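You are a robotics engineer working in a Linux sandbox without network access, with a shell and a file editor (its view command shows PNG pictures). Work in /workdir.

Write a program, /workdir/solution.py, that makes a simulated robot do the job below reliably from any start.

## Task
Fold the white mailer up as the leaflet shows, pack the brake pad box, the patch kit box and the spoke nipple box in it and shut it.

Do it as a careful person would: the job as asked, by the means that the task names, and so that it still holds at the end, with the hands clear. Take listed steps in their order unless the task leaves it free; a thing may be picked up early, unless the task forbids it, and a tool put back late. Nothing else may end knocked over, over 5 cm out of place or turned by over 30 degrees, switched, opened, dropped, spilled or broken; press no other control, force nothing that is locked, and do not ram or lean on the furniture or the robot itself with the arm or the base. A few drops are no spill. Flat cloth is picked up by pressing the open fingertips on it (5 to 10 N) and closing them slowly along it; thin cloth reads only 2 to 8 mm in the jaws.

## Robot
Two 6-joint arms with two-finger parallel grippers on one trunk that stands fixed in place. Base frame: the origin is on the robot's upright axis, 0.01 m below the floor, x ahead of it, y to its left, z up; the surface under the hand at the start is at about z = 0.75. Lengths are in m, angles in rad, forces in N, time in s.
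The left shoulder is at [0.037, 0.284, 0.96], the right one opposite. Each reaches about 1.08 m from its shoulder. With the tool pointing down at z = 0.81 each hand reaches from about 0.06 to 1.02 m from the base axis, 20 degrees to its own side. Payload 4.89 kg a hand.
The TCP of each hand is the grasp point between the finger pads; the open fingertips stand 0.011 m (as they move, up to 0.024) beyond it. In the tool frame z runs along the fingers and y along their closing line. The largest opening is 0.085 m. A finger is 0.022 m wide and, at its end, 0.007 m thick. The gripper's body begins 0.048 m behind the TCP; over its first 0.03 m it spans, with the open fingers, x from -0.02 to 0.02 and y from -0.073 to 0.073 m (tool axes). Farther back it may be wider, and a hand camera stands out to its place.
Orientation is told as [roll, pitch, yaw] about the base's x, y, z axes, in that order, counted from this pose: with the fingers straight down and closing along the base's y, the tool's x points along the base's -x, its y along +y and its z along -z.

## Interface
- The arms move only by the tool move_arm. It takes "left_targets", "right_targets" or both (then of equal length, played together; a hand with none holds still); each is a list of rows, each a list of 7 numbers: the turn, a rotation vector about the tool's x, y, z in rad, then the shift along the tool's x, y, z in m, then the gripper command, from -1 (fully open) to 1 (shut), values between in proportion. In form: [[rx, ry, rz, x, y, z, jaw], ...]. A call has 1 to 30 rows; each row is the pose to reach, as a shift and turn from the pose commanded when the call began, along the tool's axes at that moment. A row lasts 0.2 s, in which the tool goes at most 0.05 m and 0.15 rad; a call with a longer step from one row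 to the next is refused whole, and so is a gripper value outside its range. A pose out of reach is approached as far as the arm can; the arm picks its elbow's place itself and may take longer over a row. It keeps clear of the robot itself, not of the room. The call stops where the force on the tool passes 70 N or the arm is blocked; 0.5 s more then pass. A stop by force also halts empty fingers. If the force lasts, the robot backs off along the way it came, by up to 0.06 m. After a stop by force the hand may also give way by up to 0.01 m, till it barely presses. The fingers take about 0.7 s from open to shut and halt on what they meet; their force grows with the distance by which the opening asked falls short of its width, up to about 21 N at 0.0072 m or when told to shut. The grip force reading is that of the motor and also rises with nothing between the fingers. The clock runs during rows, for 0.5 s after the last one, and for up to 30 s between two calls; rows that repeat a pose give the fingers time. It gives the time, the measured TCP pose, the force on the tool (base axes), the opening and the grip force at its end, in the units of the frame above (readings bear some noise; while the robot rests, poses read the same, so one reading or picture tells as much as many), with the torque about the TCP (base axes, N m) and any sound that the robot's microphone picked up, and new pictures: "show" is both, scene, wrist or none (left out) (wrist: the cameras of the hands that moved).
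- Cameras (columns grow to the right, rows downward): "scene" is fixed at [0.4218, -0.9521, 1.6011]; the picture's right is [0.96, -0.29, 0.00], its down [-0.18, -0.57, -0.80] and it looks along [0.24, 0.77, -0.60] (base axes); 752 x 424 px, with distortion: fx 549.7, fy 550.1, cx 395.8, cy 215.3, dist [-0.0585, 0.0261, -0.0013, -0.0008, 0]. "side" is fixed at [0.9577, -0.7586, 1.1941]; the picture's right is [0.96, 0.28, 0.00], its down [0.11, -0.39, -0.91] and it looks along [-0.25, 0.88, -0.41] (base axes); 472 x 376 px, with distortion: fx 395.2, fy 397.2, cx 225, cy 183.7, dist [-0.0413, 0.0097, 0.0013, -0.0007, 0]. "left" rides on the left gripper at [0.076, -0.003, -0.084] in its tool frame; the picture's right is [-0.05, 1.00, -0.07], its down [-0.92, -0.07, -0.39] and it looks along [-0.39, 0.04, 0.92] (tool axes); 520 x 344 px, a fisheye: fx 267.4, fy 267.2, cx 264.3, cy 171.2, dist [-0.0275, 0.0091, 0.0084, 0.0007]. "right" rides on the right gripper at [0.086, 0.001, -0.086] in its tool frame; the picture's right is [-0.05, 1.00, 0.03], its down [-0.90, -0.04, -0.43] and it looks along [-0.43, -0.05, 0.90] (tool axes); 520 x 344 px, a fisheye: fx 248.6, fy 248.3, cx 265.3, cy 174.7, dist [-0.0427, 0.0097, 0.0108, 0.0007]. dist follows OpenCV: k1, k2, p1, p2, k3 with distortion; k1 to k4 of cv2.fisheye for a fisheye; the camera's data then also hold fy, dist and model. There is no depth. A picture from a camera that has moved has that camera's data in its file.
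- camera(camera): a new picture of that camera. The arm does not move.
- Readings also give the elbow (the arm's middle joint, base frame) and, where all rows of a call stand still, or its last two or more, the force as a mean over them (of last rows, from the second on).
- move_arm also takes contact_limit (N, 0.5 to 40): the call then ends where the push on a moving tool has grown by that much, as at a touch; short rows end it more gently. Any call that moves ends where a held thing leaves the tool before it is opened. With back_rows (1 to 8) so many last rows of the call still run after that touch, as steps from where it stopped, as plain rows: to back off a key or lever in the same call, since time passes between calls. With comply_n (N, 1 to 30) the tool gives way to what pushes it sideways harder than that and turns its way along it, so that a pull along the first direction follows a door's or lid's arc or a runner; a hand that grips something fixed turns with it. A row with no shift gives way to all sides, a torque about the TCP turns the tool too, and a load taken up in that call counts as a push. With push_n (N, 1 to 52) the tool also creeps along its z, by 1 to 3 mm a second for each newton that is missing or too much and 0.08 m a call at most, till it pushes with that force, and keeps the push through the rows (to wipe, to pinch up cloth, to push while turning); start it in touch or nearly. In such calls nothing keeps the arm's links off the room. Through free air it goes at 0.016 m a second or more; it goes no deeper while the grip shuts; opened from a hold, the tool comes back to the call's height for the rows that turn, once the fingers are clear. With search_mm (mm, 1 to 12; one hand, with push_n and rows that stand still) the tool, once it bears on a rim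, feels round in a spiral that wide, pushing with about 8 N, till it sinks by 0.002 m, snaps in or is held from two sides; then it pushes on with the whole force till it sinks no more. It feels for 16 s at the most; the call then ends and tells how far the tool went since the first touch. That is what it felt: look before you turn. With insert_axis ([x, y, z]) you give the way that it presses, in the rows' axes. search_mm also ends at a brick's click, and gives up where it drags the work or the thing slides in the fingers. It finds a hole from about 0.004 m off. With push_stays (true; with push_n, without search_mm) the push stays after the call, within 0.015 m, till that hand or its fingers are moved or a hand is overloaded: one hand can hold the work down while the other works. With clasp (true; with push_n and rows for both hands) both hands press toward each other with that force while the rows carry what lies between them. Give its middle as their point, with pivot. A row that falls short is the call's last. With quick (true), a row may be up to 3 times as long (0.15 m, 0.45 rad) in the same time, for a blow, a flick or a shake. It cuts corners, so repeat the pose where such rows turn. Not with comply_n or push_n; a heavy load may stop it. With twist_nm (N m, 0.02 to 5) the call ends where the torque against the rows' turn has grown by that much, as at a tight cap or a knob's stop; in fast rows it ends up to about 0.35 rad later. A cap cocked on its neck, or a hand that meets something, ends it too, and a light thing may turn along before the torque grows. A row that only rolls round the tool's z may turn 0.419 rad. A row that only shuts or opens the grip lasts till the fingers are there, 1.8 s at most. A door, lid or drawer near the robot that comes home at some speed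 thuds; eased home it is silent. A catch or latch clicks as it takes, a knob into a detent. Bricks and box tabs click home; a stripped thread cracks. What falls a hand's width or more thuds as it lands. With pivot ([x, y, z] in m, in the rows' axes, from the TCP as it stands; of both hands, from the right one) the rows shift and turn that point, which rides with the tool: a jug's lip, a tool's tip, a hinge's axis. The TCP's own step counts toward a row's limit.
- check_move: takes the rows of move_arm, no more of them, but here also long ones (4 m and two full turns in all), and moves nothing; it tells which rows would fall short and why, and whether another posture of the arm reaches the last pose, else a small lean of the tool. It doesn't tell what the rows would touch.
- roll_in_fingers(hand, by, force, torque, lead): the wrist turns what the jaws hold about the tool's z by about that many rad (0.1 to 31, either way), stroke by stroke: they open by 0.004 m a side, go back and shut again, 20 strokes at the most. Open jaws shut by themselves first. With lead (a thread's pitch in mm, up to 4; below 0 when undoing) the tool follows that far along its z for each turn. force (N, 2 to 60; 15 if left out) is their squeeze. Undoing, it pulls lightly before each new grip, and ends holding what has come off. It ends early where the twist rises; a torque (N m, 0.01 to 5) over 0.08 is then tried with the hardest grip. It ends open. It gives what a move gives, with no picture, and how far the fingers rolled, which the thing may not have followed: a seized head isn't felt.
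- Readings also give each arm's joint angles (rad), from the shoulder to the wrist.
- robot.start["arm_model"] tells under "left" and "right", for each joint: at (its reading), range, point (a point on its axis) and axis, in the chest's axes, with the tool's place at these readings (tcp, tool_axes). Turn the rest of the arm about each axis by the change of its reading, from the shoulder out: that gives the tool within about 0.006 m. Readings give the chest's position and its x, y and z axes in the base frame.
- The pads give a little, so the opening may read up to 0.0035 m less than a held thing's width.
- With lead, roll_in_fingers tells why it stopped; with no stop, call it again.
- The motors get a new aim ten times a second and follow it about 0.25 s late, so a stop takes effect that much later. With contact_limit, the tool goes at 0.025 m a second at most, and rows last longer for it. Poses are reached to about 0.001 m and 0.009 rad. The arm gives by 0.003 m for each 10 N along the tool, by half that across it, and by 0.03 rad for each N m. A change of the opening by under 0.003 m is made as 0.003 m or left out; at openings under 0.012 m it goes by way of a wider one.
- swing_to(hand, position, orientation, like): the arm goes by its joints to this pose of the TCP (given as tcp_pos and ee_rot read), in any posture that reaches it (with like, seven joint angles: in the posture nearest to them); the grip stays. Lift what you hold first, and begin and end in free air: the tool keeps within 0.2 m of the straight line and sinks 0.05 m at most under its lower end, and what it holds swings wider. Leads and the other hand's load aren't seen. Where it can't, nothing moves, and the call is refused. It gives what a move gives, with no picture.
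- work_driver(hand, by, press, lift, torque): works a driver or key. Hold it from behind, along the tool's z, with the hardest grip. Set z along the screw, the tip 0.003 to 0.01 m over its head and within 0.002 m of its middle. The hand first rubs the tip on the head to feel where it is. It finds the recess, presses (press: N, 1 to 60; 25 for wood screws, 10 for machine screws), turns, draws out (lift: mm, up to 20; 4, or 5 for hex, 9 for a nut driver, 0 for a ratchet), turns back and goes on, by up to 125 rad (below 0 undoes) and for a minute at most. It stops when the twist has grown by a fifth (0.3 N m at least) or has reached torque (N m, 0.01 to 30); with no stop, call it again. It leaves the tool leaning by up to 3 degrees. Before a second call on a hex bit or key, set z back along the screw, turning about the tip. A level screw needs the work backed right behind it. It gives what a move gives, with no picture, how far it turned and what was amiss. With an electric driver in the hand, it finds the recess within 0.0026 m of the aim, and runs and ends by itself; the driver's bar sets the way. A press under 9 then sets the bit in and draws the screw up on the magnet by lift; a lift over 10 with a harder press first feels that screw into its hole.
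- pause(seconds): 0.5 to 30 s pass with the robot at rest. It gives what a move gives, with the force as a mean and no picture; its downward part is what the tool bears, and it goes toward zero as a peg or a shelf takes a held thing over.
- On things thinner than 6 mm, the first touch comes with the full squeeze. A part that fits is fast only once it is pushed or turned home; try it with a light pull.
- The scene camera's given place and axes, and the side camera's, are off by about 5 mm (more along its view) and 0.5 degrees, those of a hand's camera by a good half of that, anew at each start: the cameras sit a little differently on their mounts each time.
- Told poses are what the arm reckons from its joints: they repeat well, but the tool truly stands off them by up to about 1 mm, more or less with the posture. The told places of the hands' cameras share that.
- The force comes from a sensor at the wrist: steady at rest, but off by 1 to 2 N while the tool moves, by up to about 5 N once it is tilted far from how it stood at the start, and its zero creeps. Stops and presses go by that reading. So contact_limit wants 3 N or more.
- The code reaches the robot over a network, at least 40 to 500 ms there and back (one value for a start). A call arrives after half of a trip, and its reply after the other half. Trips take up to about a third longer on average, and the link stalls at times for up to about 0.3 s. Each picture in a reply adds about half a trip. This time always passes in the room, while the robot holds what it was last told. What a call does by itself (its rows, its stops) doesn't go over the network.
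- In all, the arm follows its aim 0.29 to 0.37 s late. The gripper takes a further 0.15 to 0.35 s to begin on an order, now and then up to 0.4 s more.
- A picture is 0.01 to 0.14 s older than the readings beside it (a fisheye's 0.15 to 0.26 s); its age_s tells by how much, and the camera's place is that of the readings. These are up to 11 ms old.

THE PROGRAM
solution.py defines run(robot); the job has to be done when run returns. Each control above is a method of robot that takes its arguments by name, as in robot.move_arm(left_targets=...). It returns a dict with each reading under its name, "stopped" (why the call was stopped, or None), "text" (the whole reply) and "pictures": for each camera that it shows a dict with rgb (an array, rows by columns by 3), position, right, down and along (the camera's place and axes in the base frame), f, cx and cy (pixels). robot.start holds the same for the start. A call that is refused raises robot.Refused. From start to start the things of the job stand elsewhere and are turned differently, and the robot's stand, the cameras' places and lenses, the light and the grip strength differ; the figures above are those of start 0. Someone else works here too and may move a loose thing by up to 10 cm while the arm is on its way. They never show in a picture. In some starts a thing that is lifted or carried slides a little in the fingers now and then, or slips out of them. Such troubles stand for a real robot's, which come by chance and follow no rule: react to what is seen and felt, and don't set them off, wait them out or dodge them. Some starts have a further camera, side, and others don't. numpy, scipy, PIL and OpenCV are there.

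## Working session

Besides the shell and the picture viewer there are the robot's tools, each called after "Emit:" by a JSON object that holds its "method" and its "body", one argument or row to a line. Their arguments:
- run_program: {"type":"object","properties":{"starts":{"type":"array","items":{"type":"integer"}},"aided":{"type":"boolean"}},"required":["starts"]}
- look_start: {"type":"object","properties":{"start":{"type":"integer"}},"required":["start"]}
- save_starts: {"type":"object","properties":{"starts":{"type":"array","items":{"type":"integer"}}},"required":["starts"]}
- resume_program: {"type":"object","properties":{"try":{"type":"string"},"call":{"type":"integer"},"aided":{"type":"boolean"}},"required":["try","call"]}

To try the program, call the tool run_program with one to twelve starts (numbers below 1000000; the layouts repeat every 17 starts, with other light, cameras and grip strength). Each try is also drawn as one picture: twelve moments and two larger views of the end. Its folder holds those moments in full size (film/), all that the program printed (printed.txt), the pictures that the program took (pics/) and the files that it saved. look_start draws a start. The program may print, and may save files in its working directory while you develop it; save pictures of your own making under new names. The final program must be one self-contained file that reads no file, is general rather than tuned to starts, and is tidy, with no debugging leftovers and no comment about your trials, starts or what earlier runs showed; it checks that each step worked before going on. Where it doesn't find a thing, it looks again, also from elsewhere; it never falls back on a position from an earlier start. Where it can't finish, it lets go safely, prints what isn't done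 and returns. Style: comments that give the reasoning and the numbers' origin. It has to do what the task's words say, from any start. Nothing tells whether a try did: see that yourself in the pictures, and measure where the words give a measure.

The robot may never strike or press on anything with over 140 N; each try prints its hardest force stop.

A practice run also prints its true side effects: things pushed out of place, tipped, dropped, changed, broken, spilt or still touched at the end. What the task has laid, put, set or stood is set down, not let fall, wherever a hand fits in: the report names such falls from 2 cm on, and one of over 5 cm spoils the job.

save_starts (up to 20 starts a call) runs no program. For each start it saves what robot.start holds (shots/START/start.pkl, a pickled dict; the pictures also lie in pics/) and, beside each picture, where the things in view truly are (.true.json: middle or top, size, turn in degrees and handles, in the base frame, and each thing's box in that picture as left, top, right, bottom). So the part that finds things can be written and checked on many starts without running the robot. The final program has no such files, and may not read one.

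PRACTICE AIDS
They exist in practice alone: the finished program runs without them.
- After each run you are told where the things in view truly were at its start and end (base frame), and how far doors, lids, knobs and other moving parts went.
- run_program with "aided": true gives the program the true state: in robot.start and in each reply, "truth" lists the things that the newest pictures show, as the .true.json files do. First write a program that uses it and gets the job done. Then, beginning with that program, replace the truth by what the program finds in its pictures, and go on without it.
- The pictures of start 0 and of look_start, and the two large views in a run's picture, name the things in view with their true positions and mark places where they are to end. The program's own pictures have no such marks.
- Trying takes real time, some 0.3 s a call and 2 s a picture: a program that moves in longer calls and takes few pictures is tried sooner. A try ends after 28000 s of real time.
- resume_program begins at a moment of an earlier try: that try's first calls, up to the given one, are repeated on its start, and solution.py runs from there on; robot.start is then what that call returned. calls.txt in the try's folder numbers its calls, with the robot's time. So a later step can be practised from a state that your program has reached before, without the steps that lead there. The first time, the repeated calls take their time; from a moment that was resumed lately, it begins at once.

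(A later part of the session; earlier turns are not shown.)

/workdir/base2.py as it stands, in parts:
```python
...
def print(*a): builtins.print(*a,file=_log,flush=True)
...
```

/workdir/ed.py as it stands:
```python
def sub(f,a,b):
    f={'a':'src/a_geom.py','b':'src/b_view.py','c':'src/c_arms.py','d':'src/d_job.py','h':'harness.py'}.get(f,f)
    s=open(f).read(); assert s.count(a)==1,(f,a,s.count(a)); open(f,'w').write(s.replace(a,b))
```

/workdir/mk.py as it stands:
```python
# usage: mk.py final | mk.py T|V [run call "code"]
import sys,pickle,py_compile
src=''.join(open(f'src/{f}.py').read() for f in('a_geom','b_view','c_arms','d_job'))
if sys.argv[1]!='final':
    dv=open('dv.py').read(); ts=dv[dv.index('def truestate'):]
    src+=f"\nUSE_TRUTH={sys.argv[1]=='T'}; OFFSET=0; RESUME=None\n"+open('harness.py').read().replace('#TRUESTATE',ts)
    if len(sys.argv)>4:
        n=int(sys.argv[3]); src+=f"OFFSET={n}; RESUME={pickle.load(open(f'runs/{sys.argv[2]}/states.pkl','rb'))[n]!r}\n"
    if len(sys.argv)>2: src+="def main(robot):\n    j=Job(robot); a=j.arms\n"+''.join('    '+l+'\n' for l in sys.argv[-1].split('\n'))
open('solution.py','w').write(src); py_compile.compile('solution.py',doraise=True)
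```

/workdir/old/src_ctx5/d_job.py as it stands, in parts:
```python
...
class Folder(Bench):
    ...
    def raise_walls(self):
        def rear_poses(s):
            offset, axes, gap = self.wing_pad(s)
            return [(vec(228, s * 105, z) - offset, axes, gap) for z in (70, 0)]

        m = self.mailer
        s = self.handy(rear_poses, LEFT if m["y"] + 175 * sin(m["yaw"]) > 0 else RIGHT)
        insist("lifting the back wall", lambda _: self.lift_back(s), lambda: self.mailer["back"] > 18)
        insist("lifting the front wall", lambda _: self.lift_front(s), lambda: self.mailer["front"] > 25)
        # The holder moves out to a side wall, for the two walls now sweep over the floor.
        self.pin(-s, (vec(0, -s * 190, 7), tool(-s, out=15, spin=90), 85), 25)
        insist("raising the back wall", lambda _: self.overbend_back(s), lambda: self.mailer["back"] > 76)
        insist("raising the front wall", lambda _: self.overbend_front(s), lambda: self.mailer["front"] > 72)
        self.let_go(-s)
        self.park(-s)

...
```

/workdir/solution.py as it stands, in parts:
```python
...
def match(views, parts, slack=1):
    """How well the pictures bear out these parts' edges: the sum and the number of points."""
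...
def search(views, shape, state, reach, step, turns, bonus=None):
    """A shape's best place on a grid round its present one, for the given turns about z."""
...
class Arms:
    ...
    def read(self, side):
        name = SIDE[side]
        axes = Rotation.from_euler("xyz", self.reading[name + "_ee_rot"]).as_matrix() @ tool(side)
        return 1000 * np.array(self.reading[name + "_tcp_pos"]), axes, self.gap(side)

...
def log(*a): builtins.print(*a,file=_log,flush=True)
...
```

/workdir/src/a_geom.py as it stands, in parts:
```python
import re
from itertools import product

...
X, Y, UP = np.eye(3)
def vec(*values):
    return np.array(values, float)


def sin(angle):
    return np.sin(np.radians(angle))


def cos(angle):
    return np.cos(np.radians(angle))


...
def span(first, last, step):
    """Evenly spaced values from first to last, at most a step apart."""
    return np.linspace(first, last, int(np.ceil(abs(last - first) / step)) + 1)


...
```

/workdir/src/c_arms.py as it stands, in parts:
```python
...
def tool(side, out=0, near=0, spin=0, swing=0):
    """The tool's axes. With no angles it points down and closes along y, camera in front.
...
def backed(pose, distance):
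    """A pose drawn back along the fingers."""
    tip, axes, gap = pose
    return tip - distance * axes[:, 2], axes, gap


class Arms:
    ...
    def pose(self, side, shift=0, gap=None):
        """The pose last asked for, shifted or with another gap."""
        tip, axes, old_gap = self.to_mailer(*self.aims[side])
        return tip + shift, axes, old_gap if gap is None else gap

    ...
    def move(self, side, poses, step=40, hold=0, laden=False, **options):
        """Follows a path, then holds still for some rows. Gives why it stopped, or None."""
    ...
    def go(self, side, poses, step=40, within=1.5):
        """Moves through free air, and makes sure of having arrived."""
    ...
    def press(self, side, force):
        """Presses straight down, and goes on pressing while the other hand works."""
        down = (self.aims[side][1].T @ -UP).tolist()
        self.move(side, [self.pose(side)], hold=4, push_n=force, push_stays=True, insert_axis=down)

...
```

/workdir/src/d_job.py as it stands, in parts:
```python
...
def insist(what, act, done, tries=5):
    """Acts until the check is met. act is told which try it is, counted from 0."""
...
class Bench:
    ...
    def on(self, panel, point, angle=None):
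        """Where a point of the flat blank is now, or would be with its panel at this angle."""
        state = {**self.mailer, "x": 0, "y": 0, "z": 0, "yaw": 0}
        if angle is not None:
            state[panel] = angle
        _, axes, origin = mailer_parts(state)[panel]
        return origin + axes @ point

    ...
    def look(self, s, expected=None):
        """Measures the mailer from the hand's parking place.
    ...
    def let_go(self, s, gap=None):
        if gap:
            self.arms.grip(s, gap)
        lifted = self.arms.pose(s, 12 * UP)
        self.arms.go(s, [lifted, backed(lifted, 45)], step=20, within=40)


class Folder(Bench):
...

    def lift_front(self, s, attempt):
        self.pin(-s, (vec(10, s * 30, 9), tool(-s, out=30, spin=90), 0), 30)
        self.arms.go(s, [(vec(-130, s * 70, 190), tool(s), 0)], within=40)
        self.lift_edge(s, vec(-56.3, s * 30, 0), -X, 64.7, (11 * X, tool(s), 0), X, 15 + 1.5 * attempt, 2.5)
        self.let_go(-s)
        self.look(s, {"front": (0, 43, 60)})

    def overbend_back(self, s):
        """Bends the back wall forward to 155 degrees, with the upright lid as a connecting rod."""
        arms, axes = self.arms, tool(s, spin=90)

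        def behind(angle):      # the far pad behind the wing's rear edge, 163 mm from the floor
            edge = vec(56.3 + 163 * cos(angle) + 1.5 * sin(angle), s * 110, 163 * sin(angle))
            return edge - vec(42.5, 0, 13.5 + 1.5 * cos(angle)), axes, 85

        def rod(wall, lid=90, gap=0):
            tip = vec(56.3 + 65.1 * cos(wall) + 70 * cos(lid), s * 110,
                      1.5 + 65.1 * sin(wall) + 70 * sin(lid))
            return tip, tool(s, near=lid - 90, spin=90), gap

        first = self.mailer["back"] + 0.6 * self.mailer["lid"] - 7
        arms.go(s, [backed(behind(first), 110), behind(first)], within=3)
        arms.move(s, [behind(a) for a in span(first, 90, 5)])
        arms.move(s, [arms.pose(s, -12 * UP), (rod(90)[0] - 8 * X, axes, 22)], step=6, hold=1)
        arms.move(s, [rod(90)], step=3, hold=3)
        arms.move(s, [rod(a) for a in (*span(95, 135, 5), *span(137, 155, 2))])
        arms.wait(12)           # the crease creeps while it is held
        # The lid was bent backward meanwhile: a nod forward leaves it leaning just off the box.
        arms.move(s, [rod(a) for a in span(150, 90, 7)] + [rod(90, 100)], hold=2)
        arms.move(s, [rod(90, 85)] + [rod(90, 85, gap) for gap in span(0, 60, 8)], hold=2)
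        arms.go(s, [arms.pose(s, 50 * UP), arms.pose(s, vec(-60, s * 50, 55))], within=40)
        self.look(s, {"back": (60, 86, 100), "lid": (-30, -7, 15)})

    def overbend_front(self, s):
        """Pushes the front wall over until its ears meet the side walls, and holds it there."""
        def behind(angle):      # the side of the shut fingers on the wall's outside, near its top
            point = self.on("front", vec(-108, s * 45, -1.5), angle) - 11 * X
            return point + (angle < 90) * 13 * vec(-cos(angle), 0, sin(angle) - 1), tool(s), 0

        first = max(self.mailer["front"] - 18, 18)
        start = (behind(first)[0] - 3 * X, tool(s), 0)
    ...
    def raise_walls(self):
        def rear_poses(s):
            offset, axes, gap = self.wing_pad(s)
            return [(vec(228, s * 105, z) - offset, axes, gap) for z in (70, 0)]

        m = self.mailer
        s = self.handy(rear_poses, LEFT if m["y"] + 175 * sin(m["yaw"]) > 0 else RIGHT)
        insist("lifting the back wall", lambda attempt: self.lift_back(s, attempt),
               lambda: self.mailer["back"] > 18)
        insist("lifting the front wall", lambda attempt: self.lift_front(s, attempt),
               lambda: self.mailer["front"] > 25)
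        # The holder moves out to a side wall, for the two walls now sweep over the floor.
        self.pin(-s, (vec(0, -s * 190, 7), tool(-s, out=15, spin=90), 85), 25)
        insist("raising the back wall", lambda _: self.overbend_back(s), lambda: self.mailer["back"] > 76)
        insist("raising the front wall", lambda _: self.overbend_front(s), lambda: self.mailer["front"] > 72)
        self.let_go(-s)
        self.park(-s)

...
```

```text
truly, at the end (base frame, m): white mailer middle [0.615, -0.001, 0.74], turned -91.0 degrees; brake pad box middle [0.617, 0.049, 0.75], turned -1.0 degrees; white mailer inside top [0.619, -0.001, 0.742], turned -91.0 degrees; patch kit box middle [0.619, -0.052, 0.75], turned 180.0 degrees; spoke nipple box middle [0.618, -0.002, 0.75], turned 180.0 degrees; white mailer left wall top middle [0.616, 0.089, 0.805], turned to 88.9 degrees (shut 90.0, open 0.0); white mailer right wall top middle [0.614, -0.092, 0.805], turned to 89.5 degrees (shut 90.0, open 0.0); white mailer left front ear middle [0.584, 0.089, 0.772], turned to 89.5 degrees (shut 90.0, open 0.0); white mailer right front ear middle [0.582, -0.091, 0.772], turned to 89.5 degrees (shut 90.0, open 0.0); white mailer left outer wall middle [0.616, 0.092, 0.773], turned to 89.6 degrees (shut 90.0, open 0.0); white mailer right outer wall middle [0.614, -0.095, 0.773], turned to 89.6 degrees (shut 90.0, open 0.0); white mailer left lid wing middle [0.618, 0.081, 0.779], turned to 89.1 degrees (shut 90.0, open 0.0); white mailer right lid wing middle [0.616, -0.084, 0.779], turned to 89.1 degrees (shut 90.0, open 0.0); white mailer left inner wall middle [0.616, 0.085, 0.774], turned to 90.5 degrees (shut 90.0, open 0.0); white mailer right inner wall middle [0.614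, -0.088, 0.773], turned to 89.8 degrees (shut 90.0, open 0.0); white mailer right back ear middle [0.645, -0.092, 0.771], turned to 89.5 degrees (shut 90.0, open 0.0)
truly, parts that move: white mailer left inner wall turns from 90 (shut) to 0 (open) degrees: 0 at the start, 0 to 106.4 on the way, 90.5 at the end; white mailer left wall top turns from 90 (shut) to 0 (open) degrees: 0 at the start, 0 to 97.9 on the way, 88.9 at the end; white mailer left back ear turns from 90 (shut) to 0 (open) degrees: 0 at the start, -25.7 to 153.7 on the way, 89.5 at the end; white mailer left outer wall turns from 90 (shut) to 0 (open) degrees: -0 at the start, -0 to 89.9 on the way, 89.6 at the end; white mailer left lid wing turns from 90 (shut) to 0 (open) degrees: 0 at the start, -0.6 to 163.6 on the way, 89.1 at the end; white mailer right inner wall turns from 90 (shut) to 0 (open) degrees: 0 at the start, 0 to 109.3 on the way, 89.8 at the end; white mailer right wall top turns from 90 (shut) to 0 (open) degrees: 0 at the start, -0.2 to 98.9 on the way, 89.5 at the end; white mailer left front ear turns from 90 (shut) to 0 (open) degrees: -0 at the start, -12.1 to 161.6 on the way, 89.5 at the end
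The mailer is folded, packed and shut.

start 15: the program ran to its end; ended at 823 s after 359 calls; force stops 0; side effects: none; picture: runs/048_start15/film.png
truly, at the start (base frame, m): white mailer middle [0.422, -0.029, 0.735], turned -93.0 degrees; brake pad box middle [0.532, 0.232, 0.741], turned -41.0 degrees; white mailer inside top [0.426, -0.029, 0.737], turned -93.0 degrees; patch kit box middle [0.401, -0.374, 0.741], turned -106.0 degrees; spoke nipple box middle [0.504, -0.392, 0.742], turned -113.0 degrees; orange t-shirt middle [0.573, -0.666, 0.764], its own corners (two of the hem, then the upper outer ends) [[0.5, -0.632, 0.735], [0.557, -0.692, 0.738], [0.546, -0.748, 0.735], [0.534, -0.568, 0.735]], the middle of its top edge [0.665, -0.707, 0.743], 18% lying open; white mailer left back ear middle [0.516, 0.082, 0.735], turned to 0.0 degrees (shut 90.0, open 0.0); white mailer left lid wing middle [0.604, 0.068, 0.735], turned to 0.0 degrees (shut 90.0, open 0.0); white mailer left wall top middle [0.43, 0.133, 0.735], turned to 0.0 degrees (shut 90.0, open 0.0); white mailer left outer wall middle [0.429, 0.097, 0.735], turned to -0.0 degrees (shut 90.0, open 0.0); white mailer left inner wall middle [0.432, 0.168, 0.735], turned to 0.0 degrees (shut 90.0, open 0.0); white mailer back wall middle [0.511, -0.033, 0.735], turned to -0.0 degrees (shut 90.0, open 0.0); white mailer lid middle [0.598, -0.038, 0.735], turned to -0.0 degrees (shut 90.0, open 0.0); white mailer tuck flap middle [0.682, -0.042, 0.735], turned to -0.0 degrees (shut 90.0, open 0.0); white mailer left front ear middle [0.34, 0.091, 0.735], turned to -0.0 degrees (shut 90.0, open 0.0); white mailer front wall middle [0.333, -0.024, 0.735], turned to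 0.0 degrees (shut 90.0, open 0.0)
truly, at the end (base frame, m): white mailer middle [0.53, -0.067, 0.735], turned -90.0 degrees; brake pad box middle [0.534, -0.016, 0.744], turned 1.0 degrees; white mailer inside top [0.534, -0.067, 0.737], turned -90.0 degrees; patch kit box middle [0.536, -0.119, 0.744], turned -180.0 degrees; spoke nipple box middle [0.534, -0.067, 0.745], turned -180.0 degrees; white mailer right wall top middle [0.53, -0.157, 0.8], turned to 92.9 degrees (shut 90.0, open 0.0); white mailer left wall top middle [0.529, 0.023, 0.8], turned to 91.8 degrees (shut 90.0, open 0.0); white mailer right front ear middle [0.499, -0.158, 0.767], turned to 89.5 degrees (shut 90.0, open 0.0); white mailer right outer wall middle [0.53, -0.161, 0.768], turned to 89.6 degrees (shut 90.0, open 0.0); white mailer left front ear middle [0.497, 0.023, 0.767], turned to 89.5 degrees (shut 90.0, open 0.0); white mailer left outer wall middle [0.529, 0.026, 0.768], turned to 89.6 degrees (shut 90.0, open 0.0); white mailer right lid wing middle [0.531, -0.15, 0.774], turned to 89.1 degrees (shut 90.0, open 0.0); white mailer left lid wing middle [0.53, 0.015, 0.774], turned to 89.1 degrees (shut 90.0, open 0.0); white mailer right inner wall middle [0.53, -0.154, 0.768], turned to 86.5 degrees (shut 90.0, open 0.0); white mailer left inner wall middle [0.529, 0.019, 0.768], turned to 87.5 degrees (shut 90.0, open 0.0); white mailer right back ear middle [0.561, -0.157, 0.766], turned to 89.5 degrees (shut 90.0, open 0.0)
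truly, parts that move: white mailer left back ear turns from 90 (shut) to 0 (open) degrees: 0 at the start, -27.8 to 157.7 on the way, 89.5 at the end; white mailer left lid wing turns from 90 (shut) to 0 (open) degrees: 0 at the start, 0 to 163.5 on the way, 89.1 at the end; white mailer left wall top turns from 90 (shut) to 0 (open) degrees: 0 at the start, -0.2 to 99.1 on the way, 91.8 at the end; white mailer left outer wall turns from 90 (shut) to 0 (open) degrees: -0 at the start, -0.1 to 90.4 on the way, 89.6 at the end; white mailer left inner wall turns from 90 (shut) to 0 (open) degrees: 0 at the start, 0 to 109.4 on the way, 87.5 at the end; white mailer back wall turns from 90 (shut) to 0 (open) degrees: -0 at the start, -0 to 92.1 on the way, 91.1 at the end; white mailer lid turns from 90 (shut) to 0 (open) degrees: -0 at the start, -58 to 91.3 on the way, 91.2 at the end; white mailer tuck flap turns from 90 (shut) to 0 (open) degrees: -0 at the start, -0.7 to 118.4 on the way, 88.4 at the end
The mailer is folded, packed and shut.

start 16: the program ran to its end; ended at 803 s after 370 calls; force stops 0; side effects: none; picture: runs/048_start16/film.png
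truly, at the start (base frame, m): white mailer middle [0.6, -0.004, 0.748], turned -99.0 degrees; brake pad box middle [0.582, 0.326, 0.754], turned -140.0 degrees; white mailer inside top [0.604, -0.005, 0.749], turned -99.0 degrees; patch kit box middle [0.609, -0.322, 0.754], turned -90.0 degrees; spoke nipple box middle [0.726, -0.36, 0.754], turned -88.0 degrees; white mailer left front ear middle [0.531, 0.123, 0.748], turned to -0.0 degrees (shut 90.0, open 0.0); white mailer left wall top middle [0.625, 0.156, 0.748], turned to 0.0 degrees (shut 90.0, open 0.0); white mailer left inner wall middle [0.631, 0.191, 0.748], turned to 0.0 degrees (shut 90.0, open 0.0); white mailer left outer wall middle [0.62, 0.121, 0.748], turned to -0.0 degrees (shut 90.0, open 0.0); white mailer right inner wall middle [0.57, -0.199, 0.748], turned to 0.0 degrees (shut 90.0, open 0.0); white mailer right back ear middle [0.669, -0.131, 0.748], turned to 0.0 degrees (shut 90.0, open 0.0); white mailer right wall top middle [0.576, -0.164, 0.748], turned to 0.0 degrees (shut 90.0, open 0.0); white mailer right lid wing middle [0.759, -0.136, 0.748], turned to 0.0 degrees (shut 90.0, open 0.0); white mailer front wall middle [0.513, 0.01, 0.748], turned to 0.0 degrees (shut 90.0, open 0.0); white mailer right outer wall middle [0.581, -0.128, 0.748], turned to -0.0 degrees (shut 90.0, open 0.0); white mailer left back ear middle [0.705, 0.096, 0.748], turned to 0.0 degrees (shut 90.0, open 0.0)
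truly, at the end (base frame, m): white mailer middle [0.609, -0.002, 0.748], turned -89.0 degrees; brake pad box middle [0.612, 0.048, 0.757], turned -180.0 degrees; white mailer inside top [0.613, -0.002, 0.749], turned -89.0 degrees; patch kit box middle [0.613, -0.054, 0.757], turned -180.0 degrees; spoke nipple box middle [0.612, -0.003, 0.757], turned -180.0 degrees; white mailer left wall top middle [0.608, 0.089, 0.813], turned to 91.2 degrees (shut 90.0, open 0.0); white mailer right wall top middle [0.61, -0.092, 0.813], turned to 91.0 degrees (shut 90.0, open 0.0); white mailer left front ear middle [0.576, 0.088, 0.779], turned to 89.5 degrees (shut 90.0, open 0.0); white mailer right front ear middle [0.578, -0.092, 0.779], turned to 89.5 degrees (shut 90.0, open 0.0); white mailer left outer wall middle [0.608, 0.092, 0.781], turned to 89.6 degrees (shut 90.0, open 0.0); white mailer right outer wall middle [0.61, -0.095, 0.781], turned to 89.6 degrees (shut 90.0, open 0.0); white mailer left lid wing middle [0.609, 0.081, 0.787], turned to 89.1 degrees (shut 90.0, open 0.0); white mailer right lid wing middle [0.611, -0.084, 0.787], turned to 89.1 degrees (shut 90.0, open 0.0); white mailer left inner wall middle [0.608, 0.085, 0.781], turned to 88.2 degrees (shut 90.0, open 0.0); white mailer right inner wall middle [0.61, -0.088, 0.781], turned to 88.4 degrees (shut 90.0, open 0.0); white mailer left back ear middle [0.639, 0.089, 0.779], turned to 89.5 degrees (shut 90.0, open 0.0)
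truly, parts that move: white mailer left front ear turns from 90 (shut) to 0 (open) degrees: -0 at the start, -21.3 to 168 on the way, 89.5 at the end; white mailer left wall top turns from 90 (shut) to 0 (open) degrees: 0 at the start, -0.2 to 98.6 on the way, 91.2 at the end; white mailer left inner wall turns from 90 (shut) to 0 (open) degrees: 0 at the start, 0 to 109 on the way, 88.2 at the end; white mailer left outer wall turns from 90 (shut) to 0 (open) degrees: -0 at the start, -0.1 to 90.4 on the way, 89.6 at the end; white mailer right inner wall turns from 90 (shut) to 0 (open) degrees: 0 at the start, 0 to 109.5 on the way, 88.4 at the end; white mailer right back ear turns from 90 (shut) to 0 (open) degrees: 0 at the start, -27.8 to 157.2 on the way, 89.5 at the end; white mailer right wall top turns from 90 (shut) to 0 (open) degrees: 0 at the start, 0 to 99.2 on the way, 91 at the end; white mailer right lid wing turns from 90 (shut) to 0 (open) degrees: 0 at the start, -0.7 to 163.4 on the way, 89.1 at the end
The mailer is folded, packed and shut.

start 6: the program ran to its end; ended at 1190 s after 447 calls; force stops 0; side effects: none; picture: runs/048_start6/film.png
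truly, at the start (base frame, m): white mailer middle [0.734, 0.07, 0.74], turned -107.0 degrees; brake pad box middle [0.689, 0.392, 0.747], turned -142.0 degrees; white mailer inside top [0.738, 0.069, 0.742], turned -107.0 degrees; patch kit box middle [0.754, -0.305, 0.747], turned -79.0 degrees; spoke nipple box middle [0.828, -0.284, 0.747], turned -69.0 degrees; white mailer front wall middle [0.649, 0.096, 0.74], turned to 0.0 degrees (shut 90.0, open 0.0); white mailer left front ear middle [0.684, 0.206, 0.74], turned to -0.0 degrees (shut 90.0, open 0.0); white mailer right front ear middle [0.617, -0.014, 0.74], turned to -0.0 degrees (shut 90.0, open 0.0); white mailer left outer wall middle [0.771, 0.191, 0.74], turned to -0.0 degrees (shut 90.0, open 0.0); white mailer left wall top middle [0.781, 0.225, 0.74], turned to 0.0 degrees (shut 90.0, open 0.0); white mailer right inner wall middle [0.677, -0.118, 0.74], turned to 0.0 degrees (shut 90.0, open 0.0); white mailer left inner wall middle [0.791, 0.259, 0.74], turned to 0.0 degrees (shut 90.0, open 0.0); white mailer right wall top middle [0.687, -0.085, 0.74], turned to 0.0 degrees (shut 90.0, open 0.0); white mailer right outer wall middle [0.698, -0.05, 0.74], turned to -0.0 degrees (shut 90.0, open 0.0); white mailer left back ear middle [0.852, 0.155, 0.74], turned to 0.0 degrees (shut 90.0, open 0.0); white mailer back wall middle [0.82, 0.045, 0.74], turned to -0.0 degrees (shut 90.0, open 0.0)
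truly, at the end (base frame, m): white mailer middle [0.779, 0.008, 0.74], turned -87.0 degrees; brake pad box middle [0.778, 0.059, 0.75], turned -178.0 degrees; white mailer inside top [0.783, 0.008, 0.742], turned -87.0 degrees; patch kit box middle [0.787, -0.046, 0.75], turned -177.0 degrees; spoke nipple box middle [0.783, 0.007, 0.75], turned -177.0 degrees; white mailer left wall top middle [0.775, 0.098, 0.805], turned to 93.2 degrees (shut 90.0, open 0.0); white mailer right wall top middle [0.784, -0.083, 0.805], turned to 89.8 degrees (shut 90.0, open 0.0); white mailer left outer wall middle [0.775, 0.101, 0.773], turned to 89.6 degrees (shut 90.0, open 0.0); white mailer left front ear middle [0.743, 0.096, 0.772], turned to 89.5 degrees (shut 90.0, open 0.0); white mailer left lid wing middle [0.776, 0.09, 0.779], turned to 89.1 degrees (shut 90.0, open 0.0); white mailer right front ear middle [0.752, -0.084, 0.772], turned to 89.5 degrees (shut 90.0, open 0.0); white mailer left inner wall middle [0.775, 0.094, 0.773], turned to 86.2 degrees (shut 90.0, open 0.0); white mailer right outer wall middle [0.784, -0.086, 0.773], turned to 89.6 degrees (shut 90.0, open 0.0); white mailer right lid wing middle [0.784, -0.075, 0.779], turned to 89.1 degrees (shut 90.0, open 0.0); white mailer right inner wall middle [0.784, -0.079, 0.773], turned to 89.6 degrees (shut 90.0, open 0.0); white mailer left back ear middle [0.805, 0.099, 0.771], turned to 89.5 degrees (shut 90.0, open 0.0)
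truly, parts that move: white mailer front wall turns from 90 (shut) to 0 (open) degrees: 0 at the start, 0 to 143.4 on the way, 89.3 at the end; white mailer left front ear turns from 90 (shut) to 0 (open) degrees: -0 at the start, -14.5 to 159.9 on the way, 89.5 at the end; white mailer right front ear turns from 90 (shut) to 0 (open) degrees: -0 at the start, -14.5 to 159.6 on the way, 89.5 at the end; white mailer left outer wall turns from 90 (shut) to 0 (open) degrees: -0 at the start, -0.4 to 90.4 on the way, 89.6 at the end; white mailer left wall top turns from 90 (shut) to 0 (open) degrees: 0 at the start, -0.2 to 94.6 on the way, 93.2 at the end; white mailer right inner wall turns from 90 (shut) to 0 (open) degrees: 0 at the start, 0 to 101.9 on the way, 89.6 at the end; white mailer left inner wall turns from 90 (shut) to 0 (open) degrees: 0 at the start, 0 to 104.6 on the way, 86.2 at the end; white mailer right wall top turns from 90 (shut) to 0 (open) degrees: 0 at the start, 0 to 99.2 on the way, 89.8 at the end
The mailer is folded, packed and shut.

start 7: the program ran to its end; ended at 939 s after 433 calls; force stops 3, the hardest at 108 N; side effects: none; picture: runs/048_start7/film.png
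truly, at the start (base frame, m): white mailer middle [0.395, -0.101, 0.744], turned -58.0 degrees; brake pad box middle [0.42, 0.211, 0.75], turned -86.0 degrees; white mailer inside top [0.398, -0.099, 0.745], turned -58.0 degrees; patch kit box middle [0.381, -0.386, 0.751], turned -85.0 degrees; spoke nipple box middle [0.473, -0.386, 0.75], turned -131.0 degrees; white mailer tuck flap middle [0.615, 0.037, 0.744], turned to -0.0 degrees (shut 90.0, open 0.0); white mailer lid middle [0.544, -0.008, 0.744], turned to -0.0 degrees (shut 90.0, open 0.0); white mailer left lid wing middle [0.488, 0.082, 0.744], turned to 0.0 degrees (shut 90.0, open 0.0); white mailer right lid wing middle [0.601, -0.098, 0.744], turned to 0.0 degrees (shut 90.0, open 0.0); white mailer back wall middle [0.47, -0.054, 0.744], turned to -0.0 degrees (shut 90.0, open 0.0); white mailer left back ear middle [0.408, 0.043, 0.744], turned to 0.0 degrees (shut 90.0, open 0.0); white mailer right inner wall middle [0.499, -0.268, 0.744], turned to 0.0 degrees (shut 90.0, open 0.0); white mailer right wall top middle [0.48, -0.238, 0.744], turned to 0.0 degrees (shut 90.0, open 0.0); white mailer right front ear middle [0.381, -0.245, 0.744], turned to -0.0 degrees (shut 90.0, open 0.0); white mailer right back ear middle [0.53, -0.152, 0.744], turned to 0.0 degrees (shut 90.0, open 0.0); white mailer right outer wall middle [0.461, -0.208, 0.744], turned to -0.0 degrees (shut 90.0, open 0.0)
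truly, at the end (base frame, m): white mailer middle [0.538, -0.076, 0.744], turned -94.0 degrees; brake pad box middle [0.541, -0.025, 0.753], turned -4.0 degrees; white mailer inside top [0.542, -0.076, 0.745], turned -94.0 degrees; patch kit box middle [0.538, -0.131, 0.754], turned 176.0 degrees; spoke nipple box middle [0.54, -0.076, 0.753], turned 176.0 degrees; white mailer right wall top middle [0.532, -0.166, 0.809], turned to 88.3 degrees (shut 90.0, open 0.0); white mailer left wall top middle [0.543, 0.014, 0.809], turned to 93.3 degrees (shut 90.0, open 0.0); white mailer left front ear middle [0.512, 0.016, 0.775], turned to 89.5 degrees (shut 90.0, open 0.0); white mailer right outer wall middle [0.532, -0.169, 0.777], turned to 89.6 degrees (shut 90.0, open 0.0); white mailer right front ear middle [0.5, -0.164, 0.775], turned to 89.5 degrees (shut 90.0, open 0.0); white mailer right lid wing middle [0.534, -0.158, 0.783], turned to 89.1 degrees (shut 90.0, open 0.0); white mailer left outer wall middle [0.543, 0.018, 0.777], turned to 89.6 degrees (shut 90.0, open 0.0); white mailer right inner wall middle [0.532, -0.162, 0.777], turned to 91.1 degrees (shut 90.0, open 0.0); white mailer left lid wing middle [0.544, 0.006, 0.783], turned to 89.1 degrees (shut 90.0, open 0.0); white mailer left inner wall middle [0.543, 0.011, 0.777], turned to 86.1 degrees (shut 90.0, open 0.0); white mailer right back ear middle [0.563, -0.168, 0.775], turned to 89.5 degrees (shut 90.0, open 0.0)
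truly, parts that move: white mailer tuck flap turns from 90 (shut) to 0 (open) degrees: -0 at the start, -0.6 to 117.6 on the way, 88.2 at the end; white mailer lid turns from 90 (shut) to 0 (open) degrees: -0 at the start, -57.4 to 91.4 on the way, 91.4 at the end; white mailer left lid wing turns from 90 (shut) to 0 (open) degrees: 0 at the start, -0.6 to 163.6 on the way, 89.1 at the end; white mailer right lid wing turns from 90 (shut) to 0 (open) degrees: 0 at the start, -0.1 to 162 on the way, 89.1 at the end; white mailer back wall turns from 90 (shut) to 0 (open) degrees: -0 at the start, -0 to 92.4 on the way, 91 at the end; white mailer left back ear turns from 90 (shut) to 0 (open) degrees: 0 at the start, -27.6 to 156.4 on the way, 89.5 at the end; white mailer right inner wall turns from 90 (shut) to 0 (open) degrees: 0 at the start, 0 to 108.7 on the way, 91.1 at the end; white mailer right wall top turns from 90 (shut) to 0 (open) degrees: 0 at the start, 0 to 99 on the way, 88.3 at the end
The mailer is folded, packed and shut.

start 10: the program ran to its end; ended at 868 s after 386 calls; force stops 0; side effects: none; picture: runs/048_start10/film.png
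truly, at the start (base frame, m): white mailer middle [0.377, 0.022, 0.742], turned -54.0 degrees; brake pad box middle [0.361, 0.431, 0.749], turned -29.0 degrees; white mailer inside top [0.38, 0.024, 0.744], turned -54.0 degrees; patch kit box middle [0.435, -0.257, 0.749], turned -90.0 degrees; spoke nipple box middle [0.528, -0.222, 0.749], turned -95.0 degrees; white mailer tuck flap middle [0.588, 0.174, 0.742], turned to -0.0 degrees (shut 90.0, open 0.0); white mailer left lid wing middle [0.458, 0.211, 0.742], turned to 0.0 degrees (shut 90.0, open 0.0); white mailer lid middle [0.52, 0.125, 0.742], turned to -0.0 degrees (shut 90.0, open 0.0); orange t-shirt middle [0.664, -0.486, 0.771], its own corners (two of the hem, then the upper outer ends) [[0.586, -0.468, 0.742], [0.654, -0.515, 0.745], [0.655, -0.572, 0.742], [0.606, -0.399, 0.742]], the middle of its top edge [0.763, -0.507, 0.75], 18% lying open; white mailer left back ear middle [0.381, 0.167, 0.742], turned to 0.0 degrees (shut 90.0, open 0.0); white mailer back wall middle [0.449, 0.074, 0.742], turned to -0.0 degrees (shut 90.0, open 0.0); white mailer right lid wing middle [0.582, 0.04, 0.742], turned to 0.0 degrees (shut 90.0, open 0.0); white mailer right inner wall middle [0.492, -0.138, 0.742], turned to 0.0 degrees (shut 90.0, open 0.0); white mailer right wall top middle [0.472, -0.109, 0.742], turned to 0.0 degrees (shut 90.0, open 0.0); white mailer right back ear middle [0.515, -0.02, 0.742], turned to 0.0 degrees (shut 90.0, open 0.0); mailer leaflet middle [0.832, 0.045, 0.873], turned -102.0 degrees
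truly, at the end (base frame, m): white mailer middle [0.526, 0.073, 0.742], turned -89.0 degrees; brake pad box middle [0.528, 0.129, 0.752], turned 0.0 degrees; white mailer inside top [0.53, 0.073, 0.744], turned -89.0 degrees; patch kit box middle [0.53, 0.019, 0.752], turned -179.0 degrees; spoke nipple box middle [0.529, 0.073, 0.752], turned -179.0 degrees; white mailer left wall top middle [0.524, 0.163, 0.807], turned to 90.9 degrees (shut 90.0, open 0.0); white mailer right wall top middle [0.528, -0.017, 0.807], turned to 92.3 degrees (shut 90.0, open 0.0); white mailer left front ear middle [0.492, 0.163, 0.774], turned to 89.5 degrees (shut 90.0, open 0.0); white mailer left outer wall middle [0.524, 0.167, 0.775], turned to 89.6 degrees (shut 90.0, open 0.0); white mailer left lid wing middle [0.525, 0.156, 0.781], turned to 89.1 degrees (shut 90.0, open 0.0); white mailer right front ear middle [0.496, -0.018, 0.774], turned to 89.5 degrees (shut 90.0, open 0.0); white mailer left inner wall middle [0.524, 0.159, 0.775], turned to 88.5 degrees (shut 90.0, open 0.0); white mailer right outer wall middle [0.528, -0.02, 0.775], turned to 89.6 degrees (shut 90.0, open 0.0); white mailer right lid wing middle [0.529, -0.009, 0.781], turned to 90.5 degrees (shut 90.0, open 0.0); white mailer right inner wall middle [0.528, -0.013, 0.775], turned to 87.1 degrees (shut 90.0, open 0.0); white mailer left back ear middle [0.555, 0.164, 0.773], turned to 89.5 degrees (shut 90.0, open 0.0)
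truly, parts that move: white mailer tuck flap turns from 90 (shut) to 0 (open) degrees: -0 at the start, -0 to 118.3 on the way, 88.4 at the end; white mailer left lid wing turns from 90 (shut) to 0 (open) degrees: 0 at the start, -1.1 to 163.7 on the way, 89.1 at the end; white mailer lid turns from 90 (shut) to 0 (open) degrees: -0 at the start, -57.9 to 91.2 on the way, 91.2 at the end; white mailer left back ear turns from 90 (shut) to 0 (open) degrees: 0 at the start, -28.6 to 156.9 on the way, 89.5 at the end; white mailer back wall turns from 90 (shut) to 0 (open) degrees: -0 at the start, -0 to 92.4 on the way, 91.1 at the end; white mailer right lid wing turns from 90 (shut) to 0 (open) degrees: 0 at the start, -0.5 to 162.7 on the way, 90.5 at the end; white mailer right inner wall turns from 90 (shut) to 0 (open) degrees: 0 at the start, 0 to 109.9 on the way, 87.1 at the end; white mailer right wall top turns from 90 (shut) to 0 (open) degrees: 0 at the start, -0.2 to 99.1 on the way, 92.3 at the end
The mailer is folded, packed and shut.

start 12: the program ran to its end; ended at 852 s after 372 calls; force stops 0; side effects: none; picture: runs/048_start12/film.png
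truly, at the start (base frame, m): white mailer middle [0.605, -0.047, 0.75], turned -55.0 degrees; brake pad box middle [0.591, 0.289, 0.756], turned -69.0 degrees; white mailer inside top [0.608, -0.045, 0.752], turned -55.0 degrees; patch kit box middle [0.621, -0.3, 0.757], turned -94.0 degrees; spoke nipple box middle [0.767, -0.333, 0.757], turned -90.0 degrees; white mailer left inner wall middle [0.492, 0.115, 0.75], turned to 0.0 degrees (shut 90.0, open 0.0); white mailer left wall top middle [0.512, 0.086, 0.75], turned to 0.0 degrees (shut 90.0, open 0.0); white mailer left back ear middle [0.611, 0.097, 0.75], turned to 0.0 degrees (shut 90.0, open 0.0); white mailer left outer wall middle [0.533, 0.056, 0.75], turned to -0.0 degrees (shut 90.0, open 0.0); white mailer left lid wing middle [0.689, 0.141, 0.75], turned to 0.0 degrees (shut 90.0, open 0.0); white mailer right inner wall middle [0.717, -0.209, 0.75], turned to 0.0 degrees (shut 90.0, open 0.0); white mailer right front ear middle [0.598, -0.192, 0.75], turned to -0.0 degrees (shut 90.0, open 0.0); white mailer left front ear middle [0.467, -0.003, 0.75], turned to -0.0 degrees (shut 90.0, open 0.0); white mailer right wall top middle [0.697, -0.18, 0.75], turned to 0.0 degrees (shut 90.0, open 0.0); white mailer right outer wall middle [0.676, -0.151, 0.75], turned to -0.0 degrees (shut 90.0, open 0.0); white mailer back wall middle [0.678, 0.004, 0.75], turned to -0.0 degrees (shut 90.0, open 0.0)
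truly, at the end (base frame, m): white mailer middle [0.615, -0.004, 0.75], turned -91.0 degrees; brake pad box middle [0.619, 0.045, 0.759], turned -1.0 degrees; white mailer inside top [0.619, -0.004, 0.752], turned -91.0 degrees; patch kit box middle [0.619, -0.056, 0.76], turned 179.0 degrees; spoke nipple box middle [0.62, -0.004, 0.76], turned 178.0 degrees; white mailer right wall top middle [0.613, -0.094, 0.815], turned to 92.1 degrees (shut 90.0, open 0.0); white mailer left wall top middle [0.618, 0.086, 0.816], turned to 88.4 degrees (shut 90.0, open 0.0); white mailer right front ear middle [0.581, -0.093, 0.782], turned to 89.5 degrees (shut 90.0, open 0.0); white mailer right outer wall middle [0.613, -0.098, 0.783], turned to 89.6 degrees (shut 90.0, open 0.0); white mailer left front ear middle [0.586, 0.087, 0.782], turned to 89.5 degrees (shut 90.0, open 0.0); white mailer right lid wing middle [0.614, -0.087, 0.789], turned to 89.1 degrees (shut 90.0, open 0.0); white mailer left outer wall middle [0.618, 0.089, 0.783], turned to 89.6 degrees (shut 90.0, open 0.0); white mailer left lid wing middle [0.618, 0.078, 0.789], turned to 89.1 degrees (shut 90.0, open 0.0); white mailer right inner wall middle [0.613, -0.09, 0.783], turned to 87.2 degrees (shut 90.0, open 0.0); white mailer left inner wall middle [0.617, 0.082, 0.784], turned to 91.0 degrees (shut 90.0, open 0.0); white mailer right back ear middle [0.644, -0.095, 0.781], turned to 89.5 degrees (shut 90.0, open 0.0)
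truly, parts that move: white mailer left inner wall turns from 90 (shut) to 0 (open) degrees: 0 at the start, 0 to 109.8 on the way, 91 at the end; white mailer left wall top turns from 90 (shut) to 0 (open) degrees: 0 at the start, 0 to 98.1 on the way, 88.4 at the end; white mailer left back ear turns from 90 (shut) to 0 (open) degrees: 0 at the start, -27.8 to 155.4 on the way, 89.5 at the end; white mailer left outer wall turns from 90 (shut) to 0 (open) degrees: -0 at the start, -0 to 90.4 on the way, 89.6 at the end; white mailer left lid wing turns from 90 (shut) to 0 (open) degrees: 0 at the start, -1.9 to 162 on the way, 89.1 at the end; white mailer right inner wall turns from 90 (shut) to 0 (open) degrees: 0 at the start, 0 to 110.6 on the way, 87.2 at the end; white mailer right front ear turns from 90 (shut) to 0 (open) degrees: -0 at the start, -17.1 to 161.1 on the way, 89.5 at the end; white mailer left front ear turns from 90 (shut) to 0 (open) degrees: -0 at the start, -17.1 to 160.2 on the way, 89.5 at the end
The mailer is folded, packed and shut.
```

```bash
cd /workdir; python3 mk.py final; cp solution.py old/solution_048.py; cat > sm.py <<'EOF'
import sys,glob,re,collections
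NORM={'lift_back':1,'lift_front':1,'overbend_back':1,'overbend_front':1,'fold_ear':4,'lift':2,'push':1,'roll':2,'bend_flap':1,'bend_wing':2,'shut_lid':1,'inspect':3}
for d in sorted(glob.glob('runs/'+sys.argv[1]+'*'),key=lambda d:int(d.split('start')[1])):
    L=open(d+'/log.txt').read().split('\n'); c=collections.Counter(m[1] for l in L if (m:=re.match(r'  LOOK \d+ (\w+):',l)))
    print(d[5:],{k:c[k] for k in NORM if c[k]>NORM[k]},'shove' if any('shove' in l for l in L) else '')
    for l in L:
        if re.search('VISIONFAIL|VISIONOFF|crack|thud|NOTSEEN',l) or 'STOP' in l and 'left the tool' not in l: print('    ',re.sub(' +',' ',l).replace('the force on the tool ','')[:170])
EOF
python3 sm.py 048
```

```text
048_start1 {} 
048_start2 {} 
048_start3 {} 
      LOOK 78 overbend_front:903 1s q0.26 F=84 d[6.4 0. 1.4] ERR[ 5.4 -0.2 1.7] F:84/88 lfE:-3/-13 rfE:-1/-13 rbE:-2/-15 VISIONFAIL
048_start5 {} 
048_start6 {'lift_front': 4, 'inspect': 4} shove
      SPOT 150 brake [-151.8 301.6 51.4 80.6 42.4] ERR[ 3.3 0.5 0.3 -5.4 -0.6] VISIONOFF
048_start7 {'lift_front': 4} 
     [44|92] lift_edge:825 r[-135.2 -30.5 -0.9] F[ 2.2 -0.6 2.9] g0.0/38 STOP stopped in row 4 (right hand): passed its limit at 108 N (the readings are from after the stop); 
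     [57|115] lift_edge:825 r[-133.5 -30.8 -0.8] F[-7.7 1.9 24.6] g0.0/39 STOP stopped in row 6 (right hand): passed its limit at 108 N (the readings are from after the stop);
     [74|143] bear_on:823 r[-122.1 -29.7 -0.6] F[-1. -0.1 -0.3] g0.0/42 white=[11 -1 1]-0/0 STOP stopped in row 3 (right hand): passed its limit at 80 N (the readings are from
      SPOT 293 patch [-104.7 -385.8 -82.1 68.9 44.3] ERR[-2.6 2.6 -0.2 -6.1 -0.7] VISIONOFF
      SPOT 297 patch [-105.3 -381.7 -81.9 59.7 44.5] ERR[ -3.1 6.8 -0.1 -15.3 -0.5] VISIONOFF
048_start8 {'lift_front': 5} 
048_start10 {} 
048_start11 {} 
048_start12 {} 
048_start15 {} 
048_start16 {} 
      SPOT 80 patch [ 39.7 -309.2 -82.9 70.7 41.9] ERR[-1.1 5.6 -0.6 -2.3 -2.1] VISIONOFF
```

```bash
cd /workdir && grep -E "lift_edge|bear_on|LOOK" runs/048_start8/log.txt | sed 's/  */ /g; s/\[ /[/g; s/|[0-9]*\]/]/; s/lift_edge//; s/g0.0\/[0-9]*//' | cut -c1-110 | awk '{a[NR]=$0} /LOOK/{for(i=NR-6;i<=NR;i++) if(i!=NR-1&&i!=NR-2) print a[i]}'
```

```text
[24] :812 l[181.2 96.9 2.5] F[0.6 0.9 2.9] g85.3/0 
[25] :825 l[177.9 95.8 2.4] F[6.2 2.6 0.8] g85.3/1 
[26] :829 l[177.9 95.8 4.3] F[7.5 2.7 -0.1] g85.3/0 
[27] :839 l[16.6 95.8 166.4] F[1.4 3. 7.5] g85.6/1 B=80 Lid=14 lW=4 
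 LOOK 32 lift_back:856 1s q0.50 B=33 Lid=-0 d[-0.2 -1.2 -0.1] ERR[-0.6 0.8 0.1] 
[45] bear_on:823 l[-124.6 29.3 0.1] F[-15.6 0.5 4.6]  
[46] bear_on:823 l[-124.5 29.3 0.1] F[-17. 0.6 5.1]  
[47] :829 l[-124.2 29.2 2.3] F[-15.6 0.2 -0.3]  F=2 white=[9 0 2]-1/0 
[48] :839 l[-60.2 29.1 58.3] F[-0.7 -0.5 0.2]  F=0 
 LOOK 53 lift_front:863 0s q0.50 F=-0 d[3.1 -1.5 -0.1] ERR[-0.7 1.3 0. ] 
[67] bear_on:823 l[-121.9 30. 0.2] F[-18.1 0.7 6.2]  
[68] :829 l[-122. 30.3 2.6] F[-15.7 0.3 -0.1]  F=2 
[69] bear_on:823 l[-121.7 30.6 2.8] F[-17.1 0.5 0. ]  
[70] :839 l[-57.4 30.2 57.8] F[-0.5 -0.4 -0.1]  F=0 white=[12 -1 2]-0/0 
 LOOK 75 lift_front:863 0s q0.50 F=-0 d[5.8 -2.3 -0.3] ERR[-0.4 1.3 0. ] 
[92] bear_on:823 l[-120.6 30.3 3.7] F[-16.9 2. 0.6]  
[93] bear_on:823 l[-118.8 30.6 3.7] F[-17.7 1.8 0.4]  white=[13 -2 2]-1/0 
[94] bear_on:823 l[-118.8 30.6 3.7] F[-17.7 1.7 0.3]  
[95] :839 l[-54.7 29.8 57.6] F[-0.6 -0.4 0.2]  F=0 
 LOOK 100 lift_front:863 0s q0.50 F=0 d[7.2 -2.8 -0.7] ERR[-0.7 1. 0. ] 
[119] bear_on:823 l[-116.7 30.3 3.5] F[-19.5 -0.6 0.6]  
[120] bear_on:823 l[-115.3 30.1 3.1] F[-19.3 0.5 0.7]  white=[17 -1 2]-1/0 
[121] bear_on:823 l[-115.1 30.3 3.2] F[-20.5 -0.3 0.2]  
[122] :839 l[-50.7 30.9 56.9] F[-1.1 -0.4 0.2]  white=[15 0 2]-1/0 
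 LOOK 127 lift_front:863 0s q0.50 F=1 d[8.2 -3.6 -0.9] ERR[-0.6 1. -0.1] 
[146] bear_on:823 l[-114.5 29.7 3.9] F[-19.5 -0.6 -0.2]  white=[18 0 2]-1/0 
[147] bear_on:823 l[-106.2 29.7 6.4] F[-1. -0.4 0.1]  
[148] bear_on:823 l[-103.4 30. 5.7] F[-0.6 -0.4 -0.1]  
[149] :839 l[-47.2 29.3 54.7] F[-1.1 -1. -0.5]  
 LOOK 154 lift_front:863 1s q0.50 F=0 d[11.2 -3.6 -0.9] ERR[-0.5 0.9 0. ] 
```

```bash
cd /workdir && cat > e1.py <<'EOF'
from ed import sub
s=open('src/d_job.py').read()
a=s.index("    def lift_front(self, s, attempt):")
b=s.index("    def overbend_back(self, s):")
new='''    def behind_front(self, s, angle):
        """The side of the shut fingers on the front wall's outside, 13 mm past its edge."""
        point = self.on("front", vec(-108, s * 45, -1.5), angle) - 11 * X
        return point + (angle < 90) * 13 * vec(-cos(angle), 0, sin(angle) - 1), tool(s), 0

    def lift_front(self, s):
        """The front wall is too short a lever for friction. So one hand tips the blank back by
        its lid, and presses it flat again with the other hand in the way of the front edge."""
        arms, back = self.arms, self.mailer["back"]

        def over(reach, angle):         # on the lid or on the floor, as they turn about the back crease
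            tip = vec(56.3 + reach * cos(angle), s * 30, 9 + abs(reach) * sin(angle))
            return tip, tool(-s, out=30, near=12 * (reach > 0), spin=90), 0

        arms.go(-s, [backed(over(90, back + 12), 60), over(90, back + 12)], within=3)
        arms.move(-s, [over(90, a) for a in span(back + 10, back - 22, 2)], hold=2)
        tip, axes, gap = self.behind_front(s, 27)
        arms.go(s, [(tip + vec(-12, s * 25, 170), axes, gap)], within=40)
        arms.go(s, [(tip - 12 * X, axes, gap)] * 2 + [(tip, axes, gap)], step=20)
        arms.move(-s, [over(90, a) for a in span(back - 22, back + 10, 2)])
        arms.move(-s, [over(-46, a) for a in (70, *span(40, 0, 2))])
        arms.press(-s, 25)
        arms.move(s, [self.behind_front(s, a) for a in span(27, 90, 5)], hold=2)
        arms.move(s, [self.behind_front(s, a) for a in span(85, 35, 7)])
        arms.go(s, [arms.pose(s, 70 * UP)], within=40)
        self.let_go(-s)
        self.look(s, {"front": (0, 43, 60), "back": (10, back, 45)})

'''
open('src/d_job.py','w').write(s[:a]+new+s[b:])
sub('d','''        def behind(angle):      # the side of the shut fingers on the wall's outside, near its top
            point = self.on("front", vec(-108, s * 45, -1.5), angle) - 11 * X
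            return point + (angle < 90) * 13 * vec(-cos(angle), 0, sin(angle) - 1), tool(s), 0

        first''','''        behind = partial(self.behind_front, s)
        first''')
sub('a',"from itertools import product","from functools import partial\nfrom itertools import product")
sub('d','''lambda: self.mailer["back"] > 18)''','''lambda: self.mailer["back"] > 24)''')
sub('d','''        insist("lifting the front wall", lambda attempt: self.lift_front(s, attempt),
               lambda: self.mailer["front"] > 25)''','''        insist("lifting the front wall", lambda _: self.lift_front(s), lambda: self.mailer["front"] > 25)''')
EOF
python3 e1.py; python3 mk.py T 048_start8 32 "j.raise_walls()"
```

```text
(no output)
```

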